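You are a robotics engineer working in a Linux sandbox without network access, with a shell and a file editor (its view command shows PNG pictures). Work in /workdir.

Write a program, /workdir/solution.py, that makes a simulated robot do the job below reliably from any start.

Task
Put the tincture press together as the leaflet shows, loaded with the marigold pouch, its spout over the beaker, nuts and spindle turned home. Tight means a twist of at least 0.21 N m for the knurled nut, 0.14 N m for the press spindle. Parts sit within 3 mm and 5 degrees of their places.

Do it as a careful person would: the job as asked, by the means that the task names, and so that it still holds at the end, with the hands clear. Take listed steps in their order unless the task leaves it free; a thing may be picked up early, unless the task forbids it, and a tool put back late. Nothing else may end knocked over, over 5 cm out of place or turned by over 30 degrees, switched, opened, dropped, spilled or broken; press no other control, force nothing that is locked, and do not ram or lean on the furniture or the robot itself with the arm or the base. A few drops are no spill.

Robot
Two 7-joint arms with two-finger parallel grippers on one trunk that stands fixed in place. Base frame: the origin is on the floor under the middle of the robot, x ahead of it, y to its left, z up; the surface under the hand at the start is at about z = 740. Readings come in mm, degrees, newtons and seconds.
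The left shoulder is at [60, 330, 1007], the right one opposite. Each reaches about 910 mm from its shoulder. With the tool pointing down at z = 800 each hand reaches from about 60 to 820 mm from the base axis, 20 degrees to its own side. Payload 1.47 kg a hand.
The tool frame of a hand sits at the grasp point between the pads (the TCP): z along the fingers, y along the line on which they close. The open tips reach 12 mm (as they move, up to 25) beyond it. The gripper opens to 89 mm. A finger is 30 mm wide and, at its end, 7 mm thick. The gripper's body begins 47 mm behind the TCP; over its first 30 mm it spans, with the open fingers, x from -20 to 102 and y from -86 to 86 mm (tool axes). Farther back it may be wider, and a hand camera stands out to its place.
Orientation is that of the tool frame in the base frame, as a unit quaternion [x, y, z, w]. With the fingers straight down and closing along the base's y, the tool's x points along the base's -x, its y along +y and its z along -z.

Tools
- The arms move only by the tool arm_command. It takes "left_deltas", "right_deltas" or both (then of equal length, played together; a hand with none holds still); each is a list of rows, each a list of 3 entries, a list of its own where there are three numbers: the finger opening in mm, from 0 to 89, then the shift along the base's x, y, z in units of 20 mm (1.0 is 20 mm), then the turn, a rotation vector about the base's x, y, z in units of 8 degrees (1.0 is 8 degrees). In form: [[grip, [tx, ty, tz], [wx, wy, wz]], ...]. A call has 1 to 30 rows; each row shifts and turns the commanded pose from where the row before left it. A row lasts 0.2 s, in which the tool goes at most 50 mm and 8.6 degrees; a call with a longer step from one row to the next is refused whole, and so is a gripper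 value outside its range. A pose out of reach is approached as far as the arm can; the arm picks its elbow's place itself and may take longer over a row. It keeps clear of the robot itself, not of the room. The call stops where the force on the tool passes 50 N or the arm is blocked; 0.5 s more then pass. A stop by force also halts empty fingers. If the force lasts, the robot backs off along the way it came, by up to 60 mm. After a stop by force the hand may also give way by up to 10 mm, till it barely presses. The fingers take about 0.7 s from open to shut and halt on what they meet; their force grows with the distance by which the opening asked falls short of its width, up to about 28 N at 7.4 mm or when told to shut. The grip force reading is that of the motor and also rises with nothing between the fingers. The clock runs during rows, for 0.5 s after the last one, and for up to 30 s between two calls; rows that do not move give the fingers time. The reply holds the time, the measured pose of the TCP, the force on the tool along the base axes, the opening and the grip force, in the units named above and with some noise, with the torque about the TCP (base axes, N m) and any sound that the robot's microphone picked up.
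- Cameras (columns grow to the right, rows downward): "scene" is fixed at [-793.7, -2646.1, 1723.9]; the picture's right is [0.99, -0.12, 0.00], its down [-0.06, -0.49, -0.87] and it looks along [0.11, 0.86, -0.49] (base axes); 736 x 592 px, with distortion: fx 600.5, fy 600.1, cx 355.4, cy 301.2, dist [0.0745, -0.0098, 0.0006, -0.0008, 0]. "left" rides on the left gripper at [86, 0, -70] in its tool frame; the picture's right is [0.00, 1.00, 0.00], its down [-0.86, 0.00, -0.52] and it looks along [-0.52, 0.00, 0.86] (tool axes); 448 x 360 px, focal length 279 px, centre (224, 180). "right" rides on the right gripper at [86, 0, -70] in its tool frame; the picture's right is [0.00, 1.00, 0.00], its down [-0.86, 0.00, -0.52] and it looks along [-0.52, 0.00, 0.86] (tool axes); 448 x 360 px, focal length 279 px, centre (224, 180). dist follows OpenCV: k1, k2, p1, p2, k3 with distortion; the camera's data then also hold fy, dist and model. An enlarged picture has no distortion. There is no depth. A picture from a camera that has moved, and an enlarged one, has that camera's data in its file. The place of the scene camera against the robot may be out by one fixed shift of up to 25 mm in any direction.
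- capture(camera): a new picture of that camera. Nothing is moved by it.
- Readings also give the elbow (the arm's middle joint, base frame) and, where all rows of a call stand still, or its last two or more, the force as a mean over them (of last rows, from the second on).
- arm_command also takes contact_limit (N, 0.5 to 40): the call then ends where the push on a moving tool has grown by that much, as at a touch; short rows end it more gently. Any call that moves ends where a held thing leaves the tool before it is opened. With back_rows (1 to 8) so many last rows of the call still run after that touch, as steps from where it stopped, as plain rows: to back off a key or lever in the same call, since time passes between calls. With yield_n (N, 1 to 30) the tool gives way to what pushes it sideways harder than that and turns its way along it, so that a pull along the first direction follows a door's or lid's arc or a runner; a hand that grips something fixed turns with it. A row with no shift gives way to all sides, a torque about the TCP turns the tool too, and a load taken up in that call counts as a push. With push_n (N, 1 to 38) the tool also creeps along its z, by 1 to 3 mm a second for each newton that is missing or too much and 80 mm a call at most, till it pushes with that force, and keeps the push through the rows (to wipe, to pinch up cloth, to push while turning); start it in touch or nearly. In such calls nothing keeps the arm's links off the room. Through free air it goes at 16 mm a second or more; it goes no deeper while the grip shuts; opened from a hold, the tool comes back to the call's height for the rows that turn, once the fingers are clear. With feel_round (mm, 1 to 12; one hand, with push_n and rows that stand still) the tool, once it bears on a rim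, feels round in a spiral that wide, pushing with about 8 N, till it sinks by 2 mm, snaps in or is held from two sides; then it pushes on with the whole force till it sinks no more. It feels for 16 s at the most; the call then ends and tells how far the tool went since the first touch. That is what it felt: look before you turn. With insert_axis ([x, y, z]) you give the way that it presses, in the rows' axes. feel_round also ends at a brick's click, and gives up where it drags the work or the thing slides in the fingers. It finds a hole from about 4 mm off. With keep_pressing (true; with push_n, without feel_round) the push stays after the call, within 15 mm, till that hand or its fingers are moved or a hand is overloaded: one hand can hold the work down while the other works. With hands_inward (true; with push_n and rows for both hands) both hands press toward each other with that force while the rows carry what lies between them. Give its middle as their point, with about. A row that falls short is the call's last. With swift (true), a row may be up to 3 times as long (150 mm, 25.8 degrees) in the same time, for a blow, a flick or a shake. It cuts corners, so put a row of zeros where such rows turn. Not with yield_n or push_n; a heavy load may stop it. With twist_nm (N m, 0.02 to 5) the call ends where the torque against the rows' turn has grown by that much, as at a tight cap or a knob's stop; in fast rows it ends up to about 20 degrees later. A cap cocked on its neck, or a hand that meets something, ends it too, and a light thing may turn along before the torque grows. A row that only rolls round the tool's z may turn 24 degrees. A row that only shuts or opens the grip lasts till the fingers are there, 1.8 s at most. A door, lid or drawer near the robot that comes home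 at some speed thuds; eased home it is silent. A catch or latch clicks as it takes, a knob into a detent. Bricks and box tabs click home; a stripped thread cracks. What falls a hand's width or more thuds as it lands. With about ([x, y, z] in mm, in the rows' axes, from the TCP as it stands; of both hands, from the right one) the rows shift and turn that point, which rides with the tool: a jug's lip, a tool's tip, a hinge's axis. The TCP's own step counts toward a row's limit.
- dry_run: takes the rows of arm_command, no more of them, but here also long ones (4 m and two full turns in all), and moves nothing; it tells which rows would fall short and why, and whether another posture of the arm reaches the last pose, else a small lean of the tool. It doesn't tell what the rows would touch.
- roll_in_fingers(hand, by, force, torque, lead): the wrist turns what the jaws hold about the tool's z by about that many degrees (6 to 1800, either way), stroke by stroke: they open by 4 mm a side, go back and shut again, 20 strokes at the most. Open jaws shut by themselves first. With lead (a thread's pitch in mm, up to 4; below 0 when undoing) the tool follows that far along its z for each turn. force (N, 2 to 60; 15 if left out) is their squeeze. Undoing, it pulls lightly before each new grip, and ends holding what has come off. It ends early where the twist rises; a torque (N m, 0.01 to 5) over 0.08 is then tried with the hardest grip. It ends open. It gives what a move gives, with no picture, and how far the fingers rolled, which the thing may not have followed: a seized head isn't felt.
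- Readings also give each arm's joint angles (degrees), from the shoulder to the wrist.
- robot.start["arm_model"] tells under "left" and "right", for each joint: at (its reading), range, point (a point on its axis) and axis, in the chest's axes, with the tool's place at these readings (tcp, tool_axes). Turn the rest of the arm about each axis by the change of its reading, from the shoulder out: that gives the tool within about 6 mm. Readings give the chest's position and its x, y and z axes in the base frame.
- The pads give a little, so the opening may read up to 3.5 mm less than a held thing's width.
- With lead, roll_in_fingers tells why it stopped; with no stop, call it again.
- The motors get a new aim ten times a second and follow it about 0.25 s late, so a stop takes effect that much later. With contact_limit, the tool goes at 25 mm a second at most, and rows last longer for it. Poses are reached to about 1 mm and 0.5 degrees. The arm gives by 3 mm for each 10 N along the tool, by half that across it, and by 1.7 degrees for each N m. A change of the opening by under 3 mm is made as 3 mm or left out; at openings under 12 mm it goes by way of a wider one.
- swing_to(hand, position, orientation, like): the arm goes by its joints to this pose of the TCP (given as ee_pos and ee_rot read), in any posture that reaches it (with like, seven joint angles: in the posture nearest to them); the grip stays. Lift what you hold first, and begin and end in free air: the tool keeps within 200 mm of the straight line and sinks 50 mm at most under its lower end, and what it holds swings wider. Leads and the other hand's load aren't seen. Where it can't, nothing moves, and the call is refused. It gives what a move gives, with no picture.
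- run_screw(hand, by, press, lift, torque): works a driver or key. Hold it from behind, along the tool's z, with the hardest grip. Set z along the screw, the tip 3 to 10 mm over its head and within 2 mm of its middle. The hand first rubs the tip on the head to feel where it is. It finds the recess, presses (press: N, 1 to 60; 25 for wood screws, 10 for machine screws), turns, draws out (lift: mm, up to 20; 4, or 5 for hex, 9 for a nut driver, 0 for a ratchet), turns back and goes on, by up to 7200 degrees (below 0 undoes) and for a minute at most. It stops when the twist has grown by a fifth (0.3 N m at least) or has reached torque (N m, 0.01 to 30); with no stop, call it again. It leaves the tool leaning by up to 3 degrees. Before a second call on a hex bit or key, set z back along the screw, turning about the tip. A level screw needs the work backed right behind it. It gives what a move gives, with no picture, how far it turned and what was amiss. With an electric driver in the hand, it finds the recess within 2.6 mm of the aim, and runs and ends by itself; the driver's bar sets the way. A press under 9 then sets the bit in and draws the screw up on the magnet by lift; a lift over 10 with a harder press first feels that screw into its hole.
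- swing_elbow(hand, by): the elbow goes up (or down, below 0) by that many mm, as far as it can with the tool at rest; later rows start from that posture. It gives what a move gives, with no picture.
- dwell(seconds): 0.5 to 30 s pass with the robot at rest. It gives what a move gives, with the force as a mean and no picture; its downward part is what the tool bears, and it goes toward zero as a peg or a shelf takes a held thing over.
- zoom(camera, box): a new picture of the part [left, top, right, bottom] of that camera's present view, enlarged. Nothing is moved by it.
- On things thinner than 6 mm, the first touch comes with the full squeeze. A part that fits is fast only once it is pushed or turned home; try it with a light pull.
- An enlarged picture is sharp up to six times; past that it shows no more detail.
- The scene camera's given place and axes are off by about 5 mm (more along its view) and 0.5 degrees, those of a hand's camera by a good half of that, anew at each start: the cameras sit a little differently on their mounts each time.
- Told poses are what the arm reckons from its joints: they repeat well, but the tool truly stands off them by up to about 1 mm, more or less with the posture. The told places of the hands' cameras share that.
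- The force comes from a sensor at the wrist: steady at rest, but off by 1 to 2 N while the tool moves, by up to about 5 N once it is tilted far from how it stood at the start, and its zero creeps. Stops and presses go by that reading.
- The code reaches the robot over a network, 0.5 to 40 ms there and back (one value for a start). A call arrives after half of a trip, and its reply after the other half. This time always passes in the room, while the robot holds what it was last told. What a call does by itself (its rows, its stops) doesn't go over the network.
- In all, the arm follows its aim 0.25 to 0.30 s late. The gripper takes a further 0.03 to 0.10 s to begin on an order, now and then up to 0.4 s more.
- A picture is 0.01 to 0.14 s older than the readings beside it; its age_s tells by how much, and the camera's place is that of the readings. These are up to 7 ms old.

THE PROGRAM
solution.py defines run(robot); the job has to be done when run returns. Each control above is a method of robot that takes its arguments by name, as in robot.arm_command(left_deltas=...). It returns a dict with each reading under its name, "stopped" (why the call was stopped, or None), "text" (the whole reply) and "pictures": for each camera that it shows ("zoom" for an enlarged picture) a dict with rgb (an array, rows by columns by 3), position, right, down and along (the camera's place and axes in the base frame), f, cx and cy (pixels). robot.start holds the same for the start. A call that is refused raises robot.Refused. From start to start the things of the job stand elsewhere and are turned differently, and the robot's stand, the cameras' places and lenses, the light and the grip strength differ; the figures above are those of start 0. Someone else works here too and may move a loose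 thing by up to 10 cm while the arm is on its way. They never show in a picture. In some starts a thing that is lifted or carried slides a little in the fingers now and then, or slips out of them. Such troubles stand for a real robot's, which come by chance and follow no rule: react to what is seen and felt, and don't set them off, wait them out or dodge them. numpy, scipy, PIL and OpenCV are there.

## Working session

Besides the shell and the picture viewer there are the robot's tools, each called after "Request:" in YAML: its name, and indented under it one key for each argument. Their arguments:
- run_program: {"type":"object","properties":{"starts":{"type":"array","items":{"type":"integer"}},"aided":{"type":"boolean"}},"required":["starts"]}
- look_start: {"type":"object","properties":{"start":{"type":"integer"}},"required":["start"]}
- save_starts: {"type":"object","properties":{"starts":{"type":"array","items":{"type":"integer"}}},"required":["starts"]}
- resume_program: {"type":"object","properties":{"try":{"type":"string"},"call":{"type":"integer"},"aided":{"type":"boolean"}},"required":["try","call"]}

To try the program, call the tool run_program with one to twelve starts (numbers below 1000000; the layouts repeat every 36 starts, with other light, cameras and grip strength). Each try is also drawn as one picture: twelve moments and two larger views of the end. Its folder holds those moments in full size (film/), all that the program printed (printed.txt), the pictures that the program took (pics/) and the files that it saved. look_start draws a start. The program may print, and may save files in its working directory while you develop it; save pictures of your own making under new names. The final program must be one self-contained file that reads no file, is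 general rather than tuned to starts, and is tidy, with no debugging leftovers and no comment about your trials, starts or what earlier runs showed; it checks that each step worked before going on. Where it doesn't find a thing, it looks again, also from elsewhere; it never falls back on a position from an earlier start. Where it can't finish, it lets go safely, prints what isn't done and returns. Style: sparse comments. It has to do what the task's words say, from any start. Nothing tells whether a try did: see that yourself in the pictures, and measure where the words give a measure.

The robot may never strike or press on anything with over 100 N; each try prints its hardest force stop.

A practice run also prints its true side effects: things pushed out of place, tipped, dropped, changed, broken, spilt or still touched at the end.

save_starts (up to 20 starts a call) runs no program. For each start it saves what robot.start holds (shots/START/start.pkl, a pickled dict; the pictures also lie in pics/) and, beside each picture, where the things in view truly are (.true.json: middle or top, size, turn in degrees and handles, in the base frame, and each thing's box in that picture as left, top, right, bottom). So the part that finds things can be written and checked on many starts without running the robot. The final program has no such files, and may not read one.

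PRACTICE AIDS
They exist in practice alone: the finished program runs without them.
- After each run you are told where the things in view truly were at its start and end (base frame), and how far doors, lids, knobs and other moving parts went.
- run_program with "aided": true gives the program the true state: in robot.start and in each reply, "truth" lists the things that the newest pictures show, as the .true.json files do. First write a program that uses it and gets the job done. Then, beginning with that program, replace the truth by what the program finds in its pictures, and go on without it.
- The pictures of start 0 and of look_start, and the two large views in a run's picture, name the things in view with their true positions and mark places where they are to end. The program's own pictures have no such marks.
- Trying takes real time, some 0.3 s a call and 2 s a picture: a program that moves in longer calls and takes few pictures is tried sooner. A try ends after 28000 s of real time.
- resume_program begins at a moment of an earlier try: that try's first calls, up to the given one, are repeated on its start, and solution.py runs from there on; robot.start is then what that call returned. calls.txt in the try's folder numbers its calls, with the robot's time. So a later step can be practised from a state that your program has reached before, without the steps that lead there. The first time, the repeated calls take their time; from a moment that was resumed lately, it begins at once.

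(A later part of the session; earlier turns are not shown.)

```bash
cd /workdir && wc -l src/* && cat dev/build.sh && cat src/a_head.py src/b_shape.py src/c_parts.py
```

```text
  106 src/a_head.py
  131 src/b_shape.py
  151 src/c_parts.py
  387 src/d_see.py
  171 src/e_arm.py
  140 src/f_plan.py
  134 src/g_bench.py
  408 src/h_job.py
   16 src/i_run.py
 1644 total
#!/bin/bash
# build.sh FILE...: sources + hooks + given dev files; build.sh final: tidy program
cd /workdir
if [ "$1" = final ]; then cat src/*.py | grep -v '# DEV$' > solution.py
else cat src/*.py dev/hook.py "$@" > solution.py; fi
python -m py_compile solution.py && wc -l solution.py
"""Assembles the tincture press.  Lengths are in mm, angles in degrees, poses are 4 x 4 matrices."""
import collections
import functools
import itertools
from dataclasses import dataclass

import cv2
import numpy as np
from scipy import ndimage
from scipy.spatial.transform import Rotation

TABLE = 740.0
UP = np.array([0.0, 0.0, 1.0])


class Trouble(Exception):
    """A step did not work."""


class Lost(Trouble):
    """A loose part is not where it was thought to be."""


# ---------------------------------------------------------------- poses

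def pose(position=(0, 0, 0), turn=(0, 0, 0)):
    """A pose from a position and a rotation vector, or a stack of poses from stacks of them."""
    position, turn = np.broadcast_arrays(np.asarray(position, float), np.asarray(turn, float))
    T = np.tile(np.eye(4), (*position.shape[:-1], 1, 1))
    T[..., :3, :3] = Rotation.from_rotvec(np.radians(turn).reshape(-1, 3)).as_matrix().reshape(T[..., :3, :3].shape)
    T[..., :3, 3] = position
    return T


def spin(angle):
    return pose(turn=np.multiply.outer(angle, UP))


def tool_pose(position, yaw, tilt=0.0, roll=0.0):
    """Fingers down, the camera's side toward yaw; tilt swings the finger tips toward that side."""
    T = spin(yaw) @ pose(turn=np.multiply.outer(tilt, (0, -1, 0)))
    return pose(position) @ T @ pose(turn=np.multiply.outer(np.add(roll, 180), (1, 0, 0)))


def tool_angles(T):
    yaw, pitch, roll = Rotation.from_matrix(T[:3, :3]).as_euler("ZYX", degrees=True)
    return np.array([yaw, -pitch, wrap(roll - 180)])


def inverse(T):
    return np.linalg.inv(T)


def apply(T, points):
    return np.asarray(points, float) @ np.swapaxes(T[..., :3, :3], -1, -2) + (T[:, None] if T.ndim > 2 else T)[..., :3, 3]


def raised(T, height):
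    return pose(height * UP) @ T


def turned(T, turn, about):
    return pose(about, turn) @ pose(-np.asarray(about)) @ T


def turn_between(A, B):
    return Rotation.from_matrix(B[:3, :3] @ A[:3, :3].T).as_rotvec(degrees=True)


def bearing(v):
    return np.degrees(np.arctan2(v[..., 1], v[..., 0]))


def yaw_of(T):
    return bearing(T[..., :3, 0])


def lean_of(T):
    return float(np.degrees(np.arccos(np.clip(T[2, 2], -1, 1))))


def wrap(angle, period=360.0):
    return (angle + period / 2) % period - period / 2


def heading(angle):
    a = np.radians(angle)
    return np.stack([np.cos(a), np.sin(a), 0 * a], -1)


def length(v):
    return np.linalg.norm(v, axis=-1)


def unit(v):
    return v / np.maximum(length(v), 1e-9)[..., None]


def grid(*axes):
    return np.stack(np.meshgrid(*axes, indexing="ij"), -1).reshape(-1, len(axes)).astype(float)


def span(reach, step):
    return np.arange(-reach, reach + step / 2, step)


# ---------------------------------------------------------------- shapes

class Shape:
    """A part in its own frame (origin at the middle of its foot): solids, and the edges that a picture shows."""

    def __init__(self, glass=False):
        self.drums, self.boxes, self.walls, self.sides, self.curves, self.details = [], [], [], [], [], []
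        self.glass = glass

    def drum(self, radius, z0, z1, bore=0.0, at=(0, 0)):
        self.drums.append((*at, bore, radius, z0, z1))
        return self

    def box(self, x0, x1, y0, y1, z0, z1):
        self.boxes.append(np.sort([[x0, y0, z0], [x1, y1, z1]], 0).astype(float))
        return self

    def ring(self, radius, z, at=(0, 0), arc=(0, 360)):
        count = int(np.clip(radius * 3, 24, 72) * (arc[1] - arc[0]) / 360)
        out = heading(arc[0] + (np.arange(count) + 0.5) / count * (arc[1] - arc[0]))
        self.curves.append((radius * out + [*at, z], np.cross(UP, out)))
        return self

    def line(self, a, b, spacing=3.0):
        a, b = np.array([a, b], float)
        count = max(3, int(length(b - a) / spacing))
        self.curves.append((a + (np.arange(count)[:, None] + 0.5) / count * (b - a), np.tile(unit(b - a), (count, 1))))
        return self

    def square(self, half, z):
        for out in heading(np.arange(4) * 90):
            middle, along = half * out + z * UP, 0.75 * half * np.cross(UP, out)
            self.line(middle - along, middle + along, half / 6)
        return self

    def side(self, a, b, z0, z1):
        """An upright face that runs from a to b with the solid on its left; its outline counts as an edge."""
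        self.sides.append((*Shape().line((*a, 0), (*b, 0), 5).curves[0], z0, z1))
        return self

    def wall(self, radius, z0, z1, at=(0, 0)):
        self.walls.append((*at, radius, z0, z1))
        return self

    def edges(self, eye, close=False):
        """Points and tangents of the edges, with the outlines as seen from eye."""
        curves = self.curves + self.details * close
        for points, tangents, z0, z1 in self.sides:
            facing = np.cross(tangents[0], UP) @ (eye - points[0]) > 0
            curves.append((points + (z0 if facing else z1) * UP, tangents))
        for x, y, radius, z0, z1 in self.walls:
            away = eye[:2] - (x, y)
            if length(away) > 1.6 * radius:
                zs = np.linspace(z0, z1, int(np.clip((z1 - z0) / 2, 5, 20)))
                for out in heading(bearing(away) + np.degrees(np.arccos(radius / length(away))) * np.array([-1, 1])):
                    curves.append(((x, y, 0) + radius * out + zs[:, None] * UP, np.tile(UP, (len(zs), 1))))
        return np.vstack([c[0] for c in curves]), np.vstack([c[1] for c in curves])

    def hides(self, points, eye, grow):
        """Which of the points its solids, grown by so much, hide from eye."""
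        hidden = np.zeros(len(points), bool)
        if self.glass:
            return hidden
        ray = eye - points
        ray = np.where(np.abs(ray) < 1e-9, 1e-9, ray)
        for low, high in self.boxes:
            a, b = (low - grow - points) / ray, (high + grow - points) / ray
            enter, leave = np.minimum(a, b).max(1), np.maximum(a, b).min(1)
            hidden |= (enter < leave) & (leave > 0) & (enter < 1)
        for x, y, bore, radius, z0, z1 in self.drums:
            a, b = (z0 - grow - points[:, 2]) / ray[:, 2], (z1 + grow - points[:, 2]) / ray[:, 2]
            enter, leave = np.maximum(np.minimum(a, b), 0), np.minimum(np.maximum(a, b), 1)
            start, way = points[:, :2] - (x, y), ray[:, :2]
            nearest = np.clip(-(start * way).sum(1) / (way * way).sum(1), enter, np.maximum(enter, leave))
            near, r0, r1 = (length(start + t[:, None] * way) for t in (nearest, enter, leave))
            hidden |= (enter < leave) & (near < radius + grow) & (np.maximum(r0, r1) > (bore - grow if bore else -1))
        return hidden

    def prisms(self, T):
        """The solids at pose T as rows of x, y, yaw, half sizes, radius, bore and top."""
        rows = [(x, y, z1, 0, 0, radius, bore) for x, y, bore, radius, _, z1 in self.drums]
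        rows += [(*(low + high)[:2] / 2, high[2], *(high - low)[:2] / 2, 0, 0) for low, high in self.boxes]
        rows = np.array(rows, float)
        tops = apply(T, rows[:, :3])
        return np.column_stack([tops[:, :2], np.full(len(rows), yaw_of(T)), rows[:, 3:], tops[:, 2]])

    def underside(self):
        points = [(x, y, z0) + radius * heading(np.arange(0, 360, min(60, 600 / radius)))
                  for x, y, _, radius, z0, _ in self.drums]
        points += [grid(*(np.linspace(a, b, 2 + int((b - a) / 12)) for a, b in zip(low[:2], high[:2])), low[2:])
                   for low, high in self.boxes]
        return np.vstack(points)


def finger_reach(gap):
    """How far the finger tips stand beyond the TCP."""
    return np.sqrt(55 ** 2 - (np.clip(gap, 0, 89) / 2 - 8.985) ** 2) - 30.04


def finger_shape(gap):
    shape, y, z = Shape(), gap / 2, finger_reach(gap)
    lines = [((-12, 0.12, -1.4), (11, 0.12, -1.4), 1.4), ((-14.5, 0.12, -5), (-14.5, 0.12, -34), 1.4),
             ((16.13, 7.04, -4), (16.13, 7.04, -9 if gap > 70 else -12 if gap > 30 else -26), 0.6),
             ((16.13, 2.8, -2.66), (16.13, 6.2, -2.66), 0.35)]
    if gap < 60:
        lines.append(((7.83, 14.07, -12), (7.83, 14.07, -30), 1.5))
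    if gap < 30:
        lines.append(((7.83, 9.5, -11.47), (7.83, 12.3, -11.47), 0.35))
    for s in (-1, 1):
        for a, b, spacing in lines:
            shape.line(np.add(a, (0, y, z)) * (1, s, 1), np.add(b, (0, y, z)) * (1, s, 1), spacing)
        shape.box(-15, 16, s * y, s * (y + 7), z - 45, z - 1)
        shape.box(-8, 8, s * (y + 7), s * (y + 14), z - 45, z - 11)
        shape.box(-14, 14, s * (y + 2), s * (y + 50), -75, z - 35)
    return shape


def gripper_balls(gap):
    """The gripper and its camera as rows of x, y, z and radius in the tool frame."""
    y, z = gap / 2, finger_reach(gap)
    half = [grid((-16, -8, 0, 8, 16), (y, y + 7), z - np.array([0, 12, 24, 36]), [0]),
            grid((-8, 0, 8), [y + 14], z - np.array([9, 19, 29]), [0]),
            np.linspace((0, y + 9, z - 44, 14), (0, 42 + 0.38 * gap, -41 - 0.3 * gap, 14), 4),
            np.linspace((0, 42 + 0.38 * gap, -41 - 0.3 * gap, 14), (0, 40, -100, 14), 4)[1:],
            [(4, 30, -70, 25), (4, 10, -70, 25), (0, 16, -110, 38), (0, 16, -135, 38)]]
    half = np.vstack(half)
    middle = [[(-45, 0, -92, 20), (-45, 0, -110, 20), (93, 0, -80, 23), (72, 0, -95, 14), (52, 0, -110, 14)],
              grid([0], [0], np.arange(-160, -281, -30), [43])]
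    return np.vstack([half, half * (1, -1, 1, 1), *middle])


# ---------------------------------------------------------------- the parts

RODS = ((0, 72), (0, -72))
ROD_TOP = 211.4


@dataclass(eq=False)
class Kind:
    name: str
    shape: Shape
    radius: float       # of the room that it takes on the table
    rings: list         # radius and height of the circles that it is spotted by
    probe: tuple        # radius and height of the circle where its colour is read
    tint: tuple         # log of red to green and of blue to green against the table's, and their scatter
    period: float = 0   # the turn after which it looks the same; 0 if it is round
    width: float = 0    # between the fingers
    squeeze: float = 0  # the opening asked while it is held
    low: float = 0      # of the finger tips above its foot
    lift: float = 45    # till it is free of where it stood
    stand: float = 0    # of its foot above the table, in the rack
    rack: Shape = None  # the piece of the rack that it stands in


def base_shape():
    shape = Shape().drum(33, 0, 58).drum(40, 0, 16).box(-45, 50, -97, 97, 0, 13).box(-112, 0, -42, 42, 0, 13)
    shape.ring(33, 58).ring(40, 14).ring(22, 16, (-80.3, 0)).ring(24.8, 16, (-80.3, 0))
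    shape.side((50, -76), (50, 76), 0, 13).side((-112, 24), (-112, -24), 0, 13)
    shape.side((28, 97), (-34, 97), 0, 13).side((-34, -97), (28, -97), 0, 13)
    shape.side((-49, 92), (-104, 43), 0, 13).side((-104, -43), (-49, -92), 0, 13)
    for at in RODS:
        shape.drum(10.9, 0, 58, at=at).ring(10.9, 58, at)
    return shape


def pan_shape():
    shape = Shape().drum(52.5, 0, 4).drum(52.5, 0, 20, 51).drum(4, 0, 12).box(-73, -52, -6.5, 6.5, 0, 12)
    shape.ring(52.5, 20, arc=(-170, 170)).ring(50.7, 20, arc=(-170, 170)).ring(4, 11.5)
    for s, at in zip((1, -1), RODS):
        shape.drum(12, 0, 5, 4.5, at).box(-8, 8, s * 52, s * 66, 0, 5)
        shape.ring(12, 5, at, (s * 90 - 125, s * 90 + 125)).ring(4.35, 5, at)
        shape.line((-55, s * 6.5, 12), (-72, s * 6.5, 12), 1.5)
    return shape


def bar_shape():
    shape = Shape().box(-14, 14, -88, 88, 0, 16).drum(12, 16, 24, 6.4).ring(12, 24).ring(7.8, 24)
    for s, at in zip((1, -1), RODS):
        shape.ring(4.6, 16, at).side((s * 13.9, -s * 84), (s * 13.9, s * 84), 0, 16).side((s * 11, s * 88), (-s * 11, s * 88), 0, 16)
    return shape


def wheel_shape():
    shape = Shape().drum(38, 2, 8, 30).drum(35, 0, 10, 33).box(-12, 12, -12, 12, 0, 20)
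    shape.ring(39, 5).ring(29, 5).square(12, 20).square(7.3, 20)
    for out in heading(np.arange(4) * 90):
        for across in (-4, 4):
            shape.line(*(r * out + across * np.cross(UP, out) + 5 * UP for r in (14, 27)))
    return shape


def drain_shape():
    shape = Shape().drum(26, 0, 12).ring(25, 12).ring(4.4, 12).wall(25.6, 1, 11)
    shape.details = round_shape(26, 12, [(r + step, 12) for r in (9.6, 13.6, 17.6, 21.6) for step in (0, 1.35)]).curves
    return shape


def spindle_shape():
    shape = Shape().drum(5, 0, 57).drum(6, 57, 85).drum(13.5, 85, 99).drum(4.9, 99, 115)
    return shape.ring(13.7, 99).ring(13.8, 85.5).wall(14, 86, 98).wall(5, 36, 55)


def head_shape():
    shape = Shape().box(-4.9, 4.9, -4.9, 4.9, 0, 16).square(5, 16.2).square(5, 0)
    for corner in 5 * np.sqrt(2) * heading(45 + np.arange(4) * 90):
        shape.line(corner + 2 * UP, corner + 15 * UP, 2)
    return shape


def round_shape(radius, height, rings, bore=0.0, wall=None, glass=False):
    shape = Shape(glass).drum(radius, 0, height, bore)
    for ring in rings:
        shape.ring(*ring)
    return shape.wall(radius, *wall) if wall else shape


GREY = (-0.15, 0.15, 0.2)
GOLD = (-0.03, -0.7, 0.2)
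BASE = Kind("press base", base_shape(), 100, [(33, 58), (40, 14)], (22, 58), (-0.7, 0.1, 0.2), 360)
ROD = Kind("rod", Shape().drum(3.84, 58, ROD_TOP - 1).ring(3, ROD_TOP).wall(3.84, 120, 182).wall(4, 189, 207), 4, [], (), ())
BEAKER = Kind("beaker", round_shape(21, 38, [(21, 38), (19.45, 38), (21, 0.5)], wall=(2, 36), glass=True), 21,
              [(20.2, 38)], (10, 10), (-0.05, 0.05, 0.25), width=41, squeeze=33, low=21)
PAN = Kind("juice pan", pan_shape(), 60, [(52, 20)], (30, 4), GREY, 360, width=4.9, low=6)
DRAIN = Kind("drain plate", drain_shape(), 26, [(25.3, 12), (4.4, 12)], (24, 12), GREY, width=52, low=2.5)
BASKET = Kind("press basket", round_shape(29, 62, [(29.1, 62), (26.8, 62), (29, 0)], 26.7, (4, 58)), 29,
              [(28, 62)], (28, 62), GREY, width=57.5, low=42)
POUCH = Kind("marigold pouch", Shape().drum(23.5, 6, 36).drum(20, 0, 42).ring(24.3, 28).ring(20.5, 42).wall(24.3, 12, 30), 25,
             [(23.5, 32)], (12, 42), (-0.05, -0.25, 0.12), width=46.5, squeeze=38.5, low=28)
PLATE = Kind("pressing plate", round_shape(26, 8, [(26, 8), (26, 0.5), (11.9, 24), (7.8, 24), (12, 8)]).drum(12, 8, 24, 5.5).wall(12, 9, 23),
             26, [(26, 8), (12, 24), (8, 24)], (20, 8), GREY, width=23.7, low=10)
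TUBE = Kind("spacer tube", round_shape(9, 112, [(8.9, 112), (5.85, 112), (9, 0)], 4.7, (6, 108)), 9,
            [(9, 112), (5.5, 112)], (7.5, 112), GREY, width=17.6, low=91, lift=55,
            stand=8, rack=Shape().box(-22, 22, -28, 28, -8, 0).drum(4, 0, 55))
BAR = Kind("crossbar", bar_shape(), 20, [(12, 24), (7.5, 24)], (10, 24), GOLD, 180, width=28, low=2.5)
NUT = Kind("knurled nut", Shape().drum(13.5, 5, 15).drum(13, 5, 16, 4.3).drum(9, 0, 5).ring(13.05, 16).ring(4.3, 16).ring(13.7, 5).wall(14, 6, 14),
           14, [(13.5, 16), (4.3, 16)], (9, 16), GOLD, width=27.7, low=3.5)
SPINDLE = Kind("press spindle", spindle_shape(), 14, [(13.7, 99)], (10.5, 99), GREY, width=27.7, low=83,
               stand=4, rack=Shape().box(-25, 25, -25, 25, -4, 32))
HEAD = Kind("square head of the spindle", head_shape(), 7, [], (), (), 90)
WHEEL = Kind("handwheel", wheel_shape(), 39, [(39, 5), (29, 5)], (34, 9), (0.9, 0.15, 0.3), 90, width=23.9, low=11.5)


@dataclass(eq=False)
class Step:
    kind: Kind
    onto: Kind
    seat: tuple         # of its foot in the frame of that part, where it is let go
    depth: float        # that it slides on
    sink: float = 0     # that it goes on from there, by its weight or its thread
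    pitch: float = 0
    tight: float = 0    # N m


LEAFLET = (
    Step(BEAKER, BASE, (-80.3, 0, 14), 4),
    Step(PAN, BASE, (0, 0, 58), ROD_TOP - 58),
    Step(DRAIN, PAN, (0, 0, 4), 8),
    Step(BASKET, DRAIN, (0, 0, 0), 12),
    Step(POUCH, BASKET, (0, 0, 34), 28, 22),
    Step(PLATE, BASKET, (0, 0, 54), 8),
    *(Step(TUBE, BASE, (*at, 63), ROD_TOP - 63) for at in RODS),
    Step(BAR, BASE, (0, 0, 175), ROD_TOP - 175),
    *(Step(NUT, BASE, (*at, 198.5), ROD_TOP - 198.5, 7.5, 1.25, 0.21) for at in RODS),
    Step(SPINDLE, BAR, (0, 0, -34), 58, 11.8, 3, 0.14),
    Step(WHEEL, HEAD, (0, 0, 0), 16),
)


class Part:
    def __init__(self, kind, place):
        self.kind, self.shape, self.place = kind, kind.shape, place

    @property
    def at(self):
        return self.place[:3, 3]

    def outline(self, margin):
        """Points round the part, so far out."""
        points = self.shape.edges(np.array([500.0, 0.0, 500.0]))[0]
        return apply(self.place, (points[::3, None] + margin * heading(np.arange(0, 360, 90))).reshape(-1, 3))
```

```bash
cd /workdir && cat src/d_see.py
```

```text
# ---------------------------------------------------------------- pictures

def sample(image, pixels):
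    flat = pixels.reshape(-1, 2).astype(np.float32)
    rows = np.resize(flat, (-(-len(flat) // 1000), 1000, 2))
    values = cv2.remap(image, rows, None, cv2.INTER_LINEAR, borderMode=cv2.BORDER_REPLICATE)
    return values.reshape(len(rows) * 1000, -1)[:len(flat)].reshape(*pixels.shape[:-1], -1)


def edge_field(tone, blur):
    """Cosine and sine of twice the direction across the edge at each pixel, fading where it is faint."""
    smooth = cv2.GaussianBlur(tone, (0, 0), blur)
    gx, gy = (cv2.Sobel(smooth, -1, *order, scale=1 / 8) for order in ((1, 0), (0, 1)))
    xx, yy, xy = (np.einsum("ijk,ijk->ij", a, b) for a, b in ((gx, gx), (gy, gy), (gx, gy)))
    field = cv2.GaussianBlur(np.dstack([xx - yy, 2 * xy, xx + yy]), (0, 0), blur)
    return field[..., :2] / (field[..., 2:] + 0.05 / (0.64 + blur ** 2))


def chroma(rgb):
    logs = np.log(rgb.astype(np.float32) + 4)
    return logs[..., ::2] - logs[..., 1:2]


def told_camera(data):
    T = pose(data["position"])
    T[:3, :3] = Rotation.from_matrix(np.stack([data[axis] for axis in ("right", "down", "along")], 1)).as_matrix()
    return T


class Picture:
    def __init__(self, data, arm):
        self.rgb, self.f = data["rgb"], data["f"]
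        self.centre = np.array([data["cx"], data["cy"]]) - 0.5
        self.told = told_camera(data)
        self.arm, self.tool, self.fingers = arm, self.told @ inverse(arm.camera), finger_shape(arm.gap)
        self.load, self.grasp = arm.load, arm.grasp
        self.fields = {}

    def tone(self):
        return cv2.GaussianBlur(np.sqrt(self.rgb.astype(np.float32) + 4), (0, 0), 0.8)

    @property
    def camera(self):
        return self.told @ self.arm.mount

    @property
    def eye(self):
        return self.camera[:3, 3]

    def project(self, points):
        local = (points - self.eye) @ self.camera[:3, :3]
        return self.centre + self.f * local[..., :2] / np.maximum(local[..., 2:], 1.0)

    def lift(self, pixels, z):
        """The points at height z that these pixels show."""
        flat = (np.asarray(pixels, float) - self.centre) / self.f
        rays = np.concatenate([flat, np.ones_like(flat[..., :1])], -1) @ self.camera[:3, :3].T
        return self.eye + rays * ((z - self.eye[2]) / np.minimum(rays[..., 2:], -0.05))

    def scale(self, point):
        """Pixels to the mm at this point."""
        return self.f / max((point - self.eye) @ self.camera[:3, 2], 20.0)

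    def inside(self, pixels):
        return ((pixels > 4) & (pixels < np.array(self.rgb.shape[1::-1]) - 5)).all(-1)

    def shows(self, points, parts=()):
        """Which of the points lie in view and behind neither the fingers, what they hold, nor one of the parts."""
        seen = self.inside(self.project(points))
        solids = [(self.fingers, self.tool, 0.8), *((part.shape, part.place, -0.4) for part in parts)]
        if self.load and self.load not in parts:
            solids.append((self.load.shape, self.tool @ self.grasp, 1.5))
        for shape, place, grow in solids:
            if seen.any():
                back = inverse(place)
                seen[seen] = ~shape.hides(apply(back, points[seen]), apply(back, self.eye), grow)
        return seen

    def edges_of(self, parts, others=()):
        points, tangents = [], []
        for part in parts:
            p, t = part.shape.edges(apply(inverse(part.place), self.eye), bool(self.scale(part.at) > 2.5))
            points.append(apply(part.place, p))
            tangents.append(t @ part.place[:3, :3].T)
        points, tangents = np.vstack(points), np.vstack(tangents)
        seen = self.shows(points, [*parts, *(other for other in others if other not in parts)])
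        return points[seen], tangents[seen]

    def normals(self, points, tangents):
        along = unit(self.project(points + 0.2 * tangents) - self.project(points))
        return np.stack([-along[..., 1], along[..., 0]], -1)

    def support(self, points, tangents, blur):
        """For each edge point, from -1 to 1, how well an edge of the picture runs within about blur mm of it."""
        blur = float(np.clip(np.round(blur * self.scale(points.reshape(-1, 3).mean(0))), 0.6, 12))
        if blur not in self.fields:
            self.fields[blur] = edge_field(self.tone, blur)
        field, (x, y) = sample(self.fields[blur], self.project(points)), np.moveaxis(self.normals(points, tangents), -1, 0)
        return field[..., 0] * (x * x - y * y) + field[..., 1] * 2 * x * y

    def find_edges(self, pixels, normals, reach):
        """The strongest edge within reach pixels along each normal: its offset and its strength."""
        step = max(0.5, reach / 16)
        offsets = span(reach + 2 * step, step)
        along = np.stack([normals[:, 1], -normals[:, 0]], 1)
        probes = pixels[:, None] + offsets[:, None] * normals[:, None]
        profile = sum(sample(self.tone, probes + k * along[:, None]) for k in (-1.5, 0, 1.5)) / 3
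        slope = length(profile[:, 2:] - profile[:, :-2]) / (2 * step)
        before, here, after = slope[:, :-2], slope[:, 1:-1], slope[:, 2:]
        peak = (here >= before) & (here > after)
        offsets = offsets[2:-2]
        best = np.argmax(peak * np.sqrt(here) * np.exp(-0.5 * (offsets / (0.7 * reach)) ** 2), 1)
        a, b, c = (v[np.arange(len(best)), best] for v in (before, here, after))
        shift = np.clip(0.5 * (a - c) / np.minimum(a - 2 * b + c, -1e-6), -0.5, 0.5)
        return offsets[best] + shift * step, np.where(peak.any(1), b, 0.0)


def adjust(model, spread, reaches):
    """Finds the small change that lays a model's edges on those of the pictures.

    model(change) gives a list of (picture, place, tangents), where place(change) gives the edge points; spread is
    how large each entry of the change is expected to be; reaches are the search widths in mm, one for each round.
    Returns the change and the share of the edge points that agree with it.
    """
    spread = np.array(spread, float)
    change = np.zeros(len(spread))
    free = np.flatnonzero(spread)
    agree = 0.0
    for reach in reaches:
        found = []
        for picture, place, tangents in model(change):
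            if len(tangents) < 6:
                continue
            points = place(change)
            pixels, normals = picture.project(points), picture.normals(points, tangents)
            scale = picture.scale(points.mean(0))
            width = max(reach * scale, 2.0)
            offset, strength = picture.find_edges(pixels, normals, width)
            moved = [picture.project(place(change + 0.02 * np.eye(len(change))[k])) - pixels for k in free]
            slope = np.stack([(m * normals).sum(1) for m in moved], 1) / 0.02 / scale
            clear = strength ** 2 / (strength ** 2 + 0.12 ** 2)
            found.append((offset / scale, slope, clear, clear / (1 + len(points) / 60), np.full(len(points), width / scale)))
        if not found:
            return change, 0.0
        miss, slope, clear, weight, size = (np.concatenate(column) for column in zip(*found))
        step = np.zeros(len(free))
        for narrowing in (0.8, 0.5, 0.35, 0.25):
            w = weight / (1 + ((miss - slope @ step) / (narrowing * size)) ** 2) ** 2 / (0.6 * size) ** 2
            normal = slope.T @ (slope * w[:, None]) + np.diag(spread[free] ** -2.0)
            step = np.linalg.solve(normal, slope.T @ (w * miss) - change[free] / spread[free] ** 2)
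        change[free] += step
        agree = float(np.mean((np.abs(miss - slope @ step) < 0.55 * size) & (clear > 0.3)))
    return change, agree


def refine(parts, pictures, others, spread, reaches=(2, 1.2, 0.7, 0.5), frame=None):
    """Moves the parts as one body, by shifts and turns in frame, till they fit the pictures; returns how well."""
    frame = pose(parts[0].at) if frame is None else frame
    starts = [inverse(frame) @ part.place for part in parts]

    def move(change):
        there = frame @ pose(change[:3], change[3:])
        for part, start in zip(parts, starts):
            part.place = there @ start
        return there

    def model(change):
        back = inverse(move(change))
        for picture in pictures:
            points, tangents = picture.edges_of(parts, others)
            yield picture, lambda c, home=apply(back, points): apply(frame @ pose(c[:3], c[3:]), home), tangents

    change, agree = adjust(model, spread, reaches)
    move(change)
    return agree


def rate(parts, pictures, others, motions, blur):
    """How well the pictures bear out the parts' edges after each of these motions."""
    total, count = np.zeros(len(motions)), 10
    for picture in pictures:
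        points, tangents = picture.edges_of(parts, others)
        if len(points):
            thin = 1 + len(points) * len(motions) // 150000
            turn = np.swapaxes(motions[:, :3, :3], 1, 2)
            total += thin * picture.support(apply(motions, points[::thin]), tangents[::thin] @ turn, blur).sum(1)
            count += len(points)
    return total / count


def search(parts, pictures, others, changes, blur, frame=None):
    """Moves the parts by the best of these changes (shifts and turns in frame), the smaller where two fit alike."""
    frame = pose(parts[0].at) if frame is None else frame
    motions = frame @ pose(changes[:, :3], changes[:, 3:]) @ inverse(frame)
    best = np.argmax(rate(parts, pictures, others, motions, blur) - 0.005 * length(changes))
    for part in parts:
        part.place = motions[best] @ part.place


def calibrate(arm, finger_views, press=(), press_views=()):
    """Corrects the camera's place on the hand from pictures of the fingers and, if given, of the press."""
    def remounted(picture, change):
        return picture.camera @ inverse(pose(change[..., :3], change[..., 3:6])) @ inverse(picture.camera)

    def fingers(picture):
        points, tangents = picture.fingers.edges(picture.eye)
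        points, tangents = apply(picture.tool, points), tangents @ picture.tool[:3, :3].T
        inside = picture.inside(picture.project(points))
        return points[inside], tangents[inside]

    def shifted(change):
        return press[0].place @ pose(change[6:9], change[9] * UP) @ inverse(press[0].place)

    def model(_):
        for picture in finger_views:
            points, tangents = fingers(picture)
            yield picture, lambda c, view=picture, p=points: apply(remounted(view, c), p), tangents
        for picture in press_views:
            points, tangents = picture.edges_of(press)
            yield picture, lambda c, view=picture, p=points: apply(remounted(view, c) @ shifted(c), p), tangents

    if not press:
        changes, rating = grid(span(7, 1), span(7, 1), span(12, 2), [0], [0], [0]), 0
        for picture in finger_views:
            points, tangents = fingers(picture)
            rating += picture.support(apply(remounted(picture, changes), points[::2]), tangents[::2], 0.4).sum(1)
        arm.mount = pose(changes[rating.argmax(), :3])
    spread = [2, 2, 3, 0.3, 0.3, 0.3] + [3, 3, 3, 1] * bool(press)
    change, agree = adjust(model, spread, (3, 2, 1.2, 0.8, 0.5, 0.4, 0.4)[0 if press else 2:])
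    arm.mount = arm.mount @ pose(change[:3], change[3:6])
    if press:
        motion = shifted(change)
        for part in press:
            part.place = motion @ part.place
    return agree


def flat_changes(reach, step, turns=(0,)):
    return grid(span(reach, step), span(reach, step), [0], [0], [0], turns)


# ---------------------------------------------------------------- finding the parts

CELL = 1.25
NEAR_CORNER, FAR_CORNER = np.array([140, -700]), np.array([1060, 720])


def plane(low, high, z, cell):
    xs, ys = (np.arange(a, b, cell) for a, b in zip(low, high))
    return grid(xs, ys, [z]).reshape(len(xs), len(ys), 3)


def ring_kernels(radius):
    half = int(radius / CELL) + 3
    down, across = np.mgrid[-half:half + 1, -half:half + 1] * CELL
    weight, angle = np.exp(-0.5 * ((np.hypot(down, across) - radius) / 0.8) ** 2), 2 * np.arctan2(down, across)
    return [(weight * wave(angle) / weight.sum()).astype(np.float32) for wave in (np.cos, np.sin)]


def tint_miss(kind, at, picture):
    """How far the colour at this place is from the kind's, in units of its scatter."""
    radius, z = kind.probe
    points = at + z * UP + radius * heading(np.arange(0, 360, 15))
    tint = np.median(chroma(sample(picture.rgb, picture.project(points))), 0) - picture.arm.table_tint
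    return length(tint - kind.tint[:2]) / kind.tint[2]


def ring_centres(kind, picture, low, high):
    """Places between low and high where the picture shows the kind's circles, with a score for each."""
    (rows, columns), floor = picture.rgb.shape[:2], TABLE + kind.stand
    corners = picture.lift(grid((0, columns), (0, rows)), floor + kind.rings[0][1])[:, :2]
    low, high = np.maximum(low - kind.rings[0][0], corners.min(0)), np.minimum(high + kind.rings[0][0], corners.max(0))
    if (high - low).min() < 2 * kind.rings[0][0]:
        return []
    response = 0
    for z, rings in itertools.groupby(kind.rings, key=lambda ring: ring[1]):
        points = plane(low, high, floor + z, CELL)
        pixels = picture.project(points)
        field = edge_field(sample(picture.tone, pixels), 0.6) * picture.inside(pixels)[..., None]
        kernels = [ring_kernels(radius) for radius, _ in rings]
        response += sum(cv2.filter2D(field[..., k], -1, pair[k], borderType=cv2.BORDER_CONSTANT)
                        for pair in kernels for k in (0, 1)) / len(kind.rings)
    peaks = np.argwhere((response == cv2.dilate(response, np.ones((13, 13), np.uint8))) & (response > 0.3))
    peaks = sorted(map(tuple, peaks), key=lambda peak: -response[peak])[:25]
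    places = [np.array([*points[peak][:2], floor]) for peak in peaks]
    return [(response[peak] - 0.04 * tint_miss(kind, at, picture) ** 2, at) for peak, at in zip(peaks, places)]


def crowds(kind, at, part):
    """Whether a part of this kind at that place would stand inside the other part."""
    solids = part.shape.prisms(part.place)
    solids[:, 6] = 0
    return gaps(np.array([[*at[:2], 0.0, 0.0]]), solids).min() < 0.7 * min(kind.radius, 50)


def rating(parts, pictures, others, blur=0.4):
    return rate(parts, pictures, others, np.eye(4)[None], blur)[0]


def locate(parts, pictures, others, reach=0, sag=0):
    """Fits parts, as one body, within reach (and sag in height) of where they were; returns their rating."""
    turning = bool(parts[0].kind.period)
    if reach:
        search(parts, pictures, others, flat_changes(reach, 1.5, span(6 * turning, 3)), 1.2)
    search(parts, pictures, others, flat_changes(2.4, 0.4), 0.3)
    refine(parts, pictures, others, (1, 1, sag, 0, 0, turning * (2 if reach else 0.5)), (1.2, 0.8, 0.5, 0.5))
    return rating(parts, pictures, others)


def locate_load(arm, pictures):
    """Measures how the load sits in the fingers, where it may have slid and swung; returns its rating."""
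    part, turning, fits = arm.load, bool(arm.load.kind.period), []
    pads = pose(apply(arm.tool, (0, 0, finger_reach(arm.gap) - 8))) @ spin(yaw_of(arm.tool))
    for slid in (False, True):
        part.place = arm.tool @ arm.grasp
        if slid:
            search([part], pictures, [], grid(span(9, 1.5), [0], np.arange(-12, 5, 1.5), [0], span(16, 4), [0]), 1.2, pads)
        search([part], pictures, [], grid(span(2, 0.5), [0], [0], [0], [0], span(2.4 * turning, 0.8)), 0.3, pads)
        refine([part], pictures, [], (1, 0.25, 0.5 + slid, 0.5, 0.7 + slid, turning), (1.2, 0.8, 0.5, 0.5), pads)
        fits.append((rating([part], pictures, []) - 0.12 * slid, part.place))
    score, part.place = max(fits, key=lambda fit: fit[0])
    log("load", part.kind.name, fits[0][0], fits[1][0] + 0.12, vec(inverse(pads) @ part.place @ inverse(arm.tool @ arm.grasp) @ pads), off(part)); keep(pictures[-1], "load", part)  # DEV
    arm.grasp = inverse(arm.tool) @ part.place
    return score


def face(part, pictures, blur):
    """Turns a part to the yaw that its edges bear out best."""
    places = part.place @ spin(np.arange(0, part.kind.period or 1, 3))
    part.place = max(places, key=lambda place: rating([Part(part.kind, place)], pictures, [], blur))


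def spot(kind, pictures, others, low, high):
    """Likely parts of this kind between the corners low and high, as pairs of a score and a part."""
    marks = [(*mark, picture) for picture in pictures for mark in ring_centres(kind, picture, low, high)]
    tried, found = [], []
    for _, at, picture in sorted(marks, key=lambda mark: -mark[0]):
        if len(tried) == 5 or any(length(at - old) < 8 for old in tried) or any(crowds(kind, at, other) for other in others):
            continue
        tried.append(at)
        part = Part(kind, pose(at))
        face(part, [picture], 1.5)
        top = at + kind.probe[1] * UP + kind.probe[0] * heading(np.arange(0, 360, 45))
        fits = []
        for view in pictures:
            if view.shows(top, others).mean() > 0.7:
                seen = Part(kind, part.place)
                refine([seen], [view], others, (3, 3, 0, 0, 0, 3 * bool(kind.period)), (4, 2, 1.2))
                shift = inverse(part.place) @ seen.place
                fits.append((rating([seen], [view], others, 0.6), tint_miss(kind, seen.at, view), *shift[:3, 3], yaw_of(shift)))
        if fits:
            typical = np.median(fits, 0)
            part.place = part.place @ pose(typical[2:5], typical[5] * UP)
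            found.append((typical[0] - 0.02 * np.min(fits, 0)[1] ** 2, part))
    return found


def take_stock(kinds, pictures, known, low=NEAR_CORNER, high=FAR_CORNER):
    """Parts of these kinds, the clearest first; what the pictures don't show is left out."""
    candidates = [candidate for kind in dict.fromkeys(kinds) for candidate in spot(kind, pictures, known, low, high)]
    wanted, found = list(kinds), []
    for score, part in sorted(candidates, key=lambda candidate: -candidate[0]):
        if score > 0.42 and part.kind in wanted and not any(crowds(part.kind, part.at, other) for other in found):
            log("spotted", part.kind.name, score, part.at, yaw_of(part.place))  # DEV
            wanted.remove(part.kind)
            found.append(part)
    return found


def table_tint(pictures):
    points = plane((480, -300), (700, 300), TABLE, 8).reshape(-1, 3)
    return np.median(np.vstack([chroma(sample(view.rgb, view.project(points)))[view.shows(points)] for view in pictures]), 0)


def bare_table(cells, pictures):
    """Which cells belong to the stretch of smooth, table-coloured surface that the pictures show."""
    points, bare = cells.reshape(-1, 3), False
    for picture in pictures:
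        pixels, smooth = picture.project(points), cv2.GaussianBlur(picture.rgb, (0, 0), 1.2)
        texture = cv2.morphologyEx(np.log(smooth + np.float32(4)), cv2.MORPH_GRADIENT, np.ones((9, 9), np.uint8))
        plain = length(chroma(sample(smooth, pixels)) - picture.arm.table_tint) < 0.17
        bare = bare | (picture.shows(points) & plain & (sample(texture, pixels).max(1) < 0.2))
    labels, _ = ndimage.label(ndimage.binary_opening(bare.reshape(cells.shape[:2]), np.ones((3, 3))))
    return labels == np.bincount(labels.ravel(), minlength=2)[1:].argmax() + 1
```

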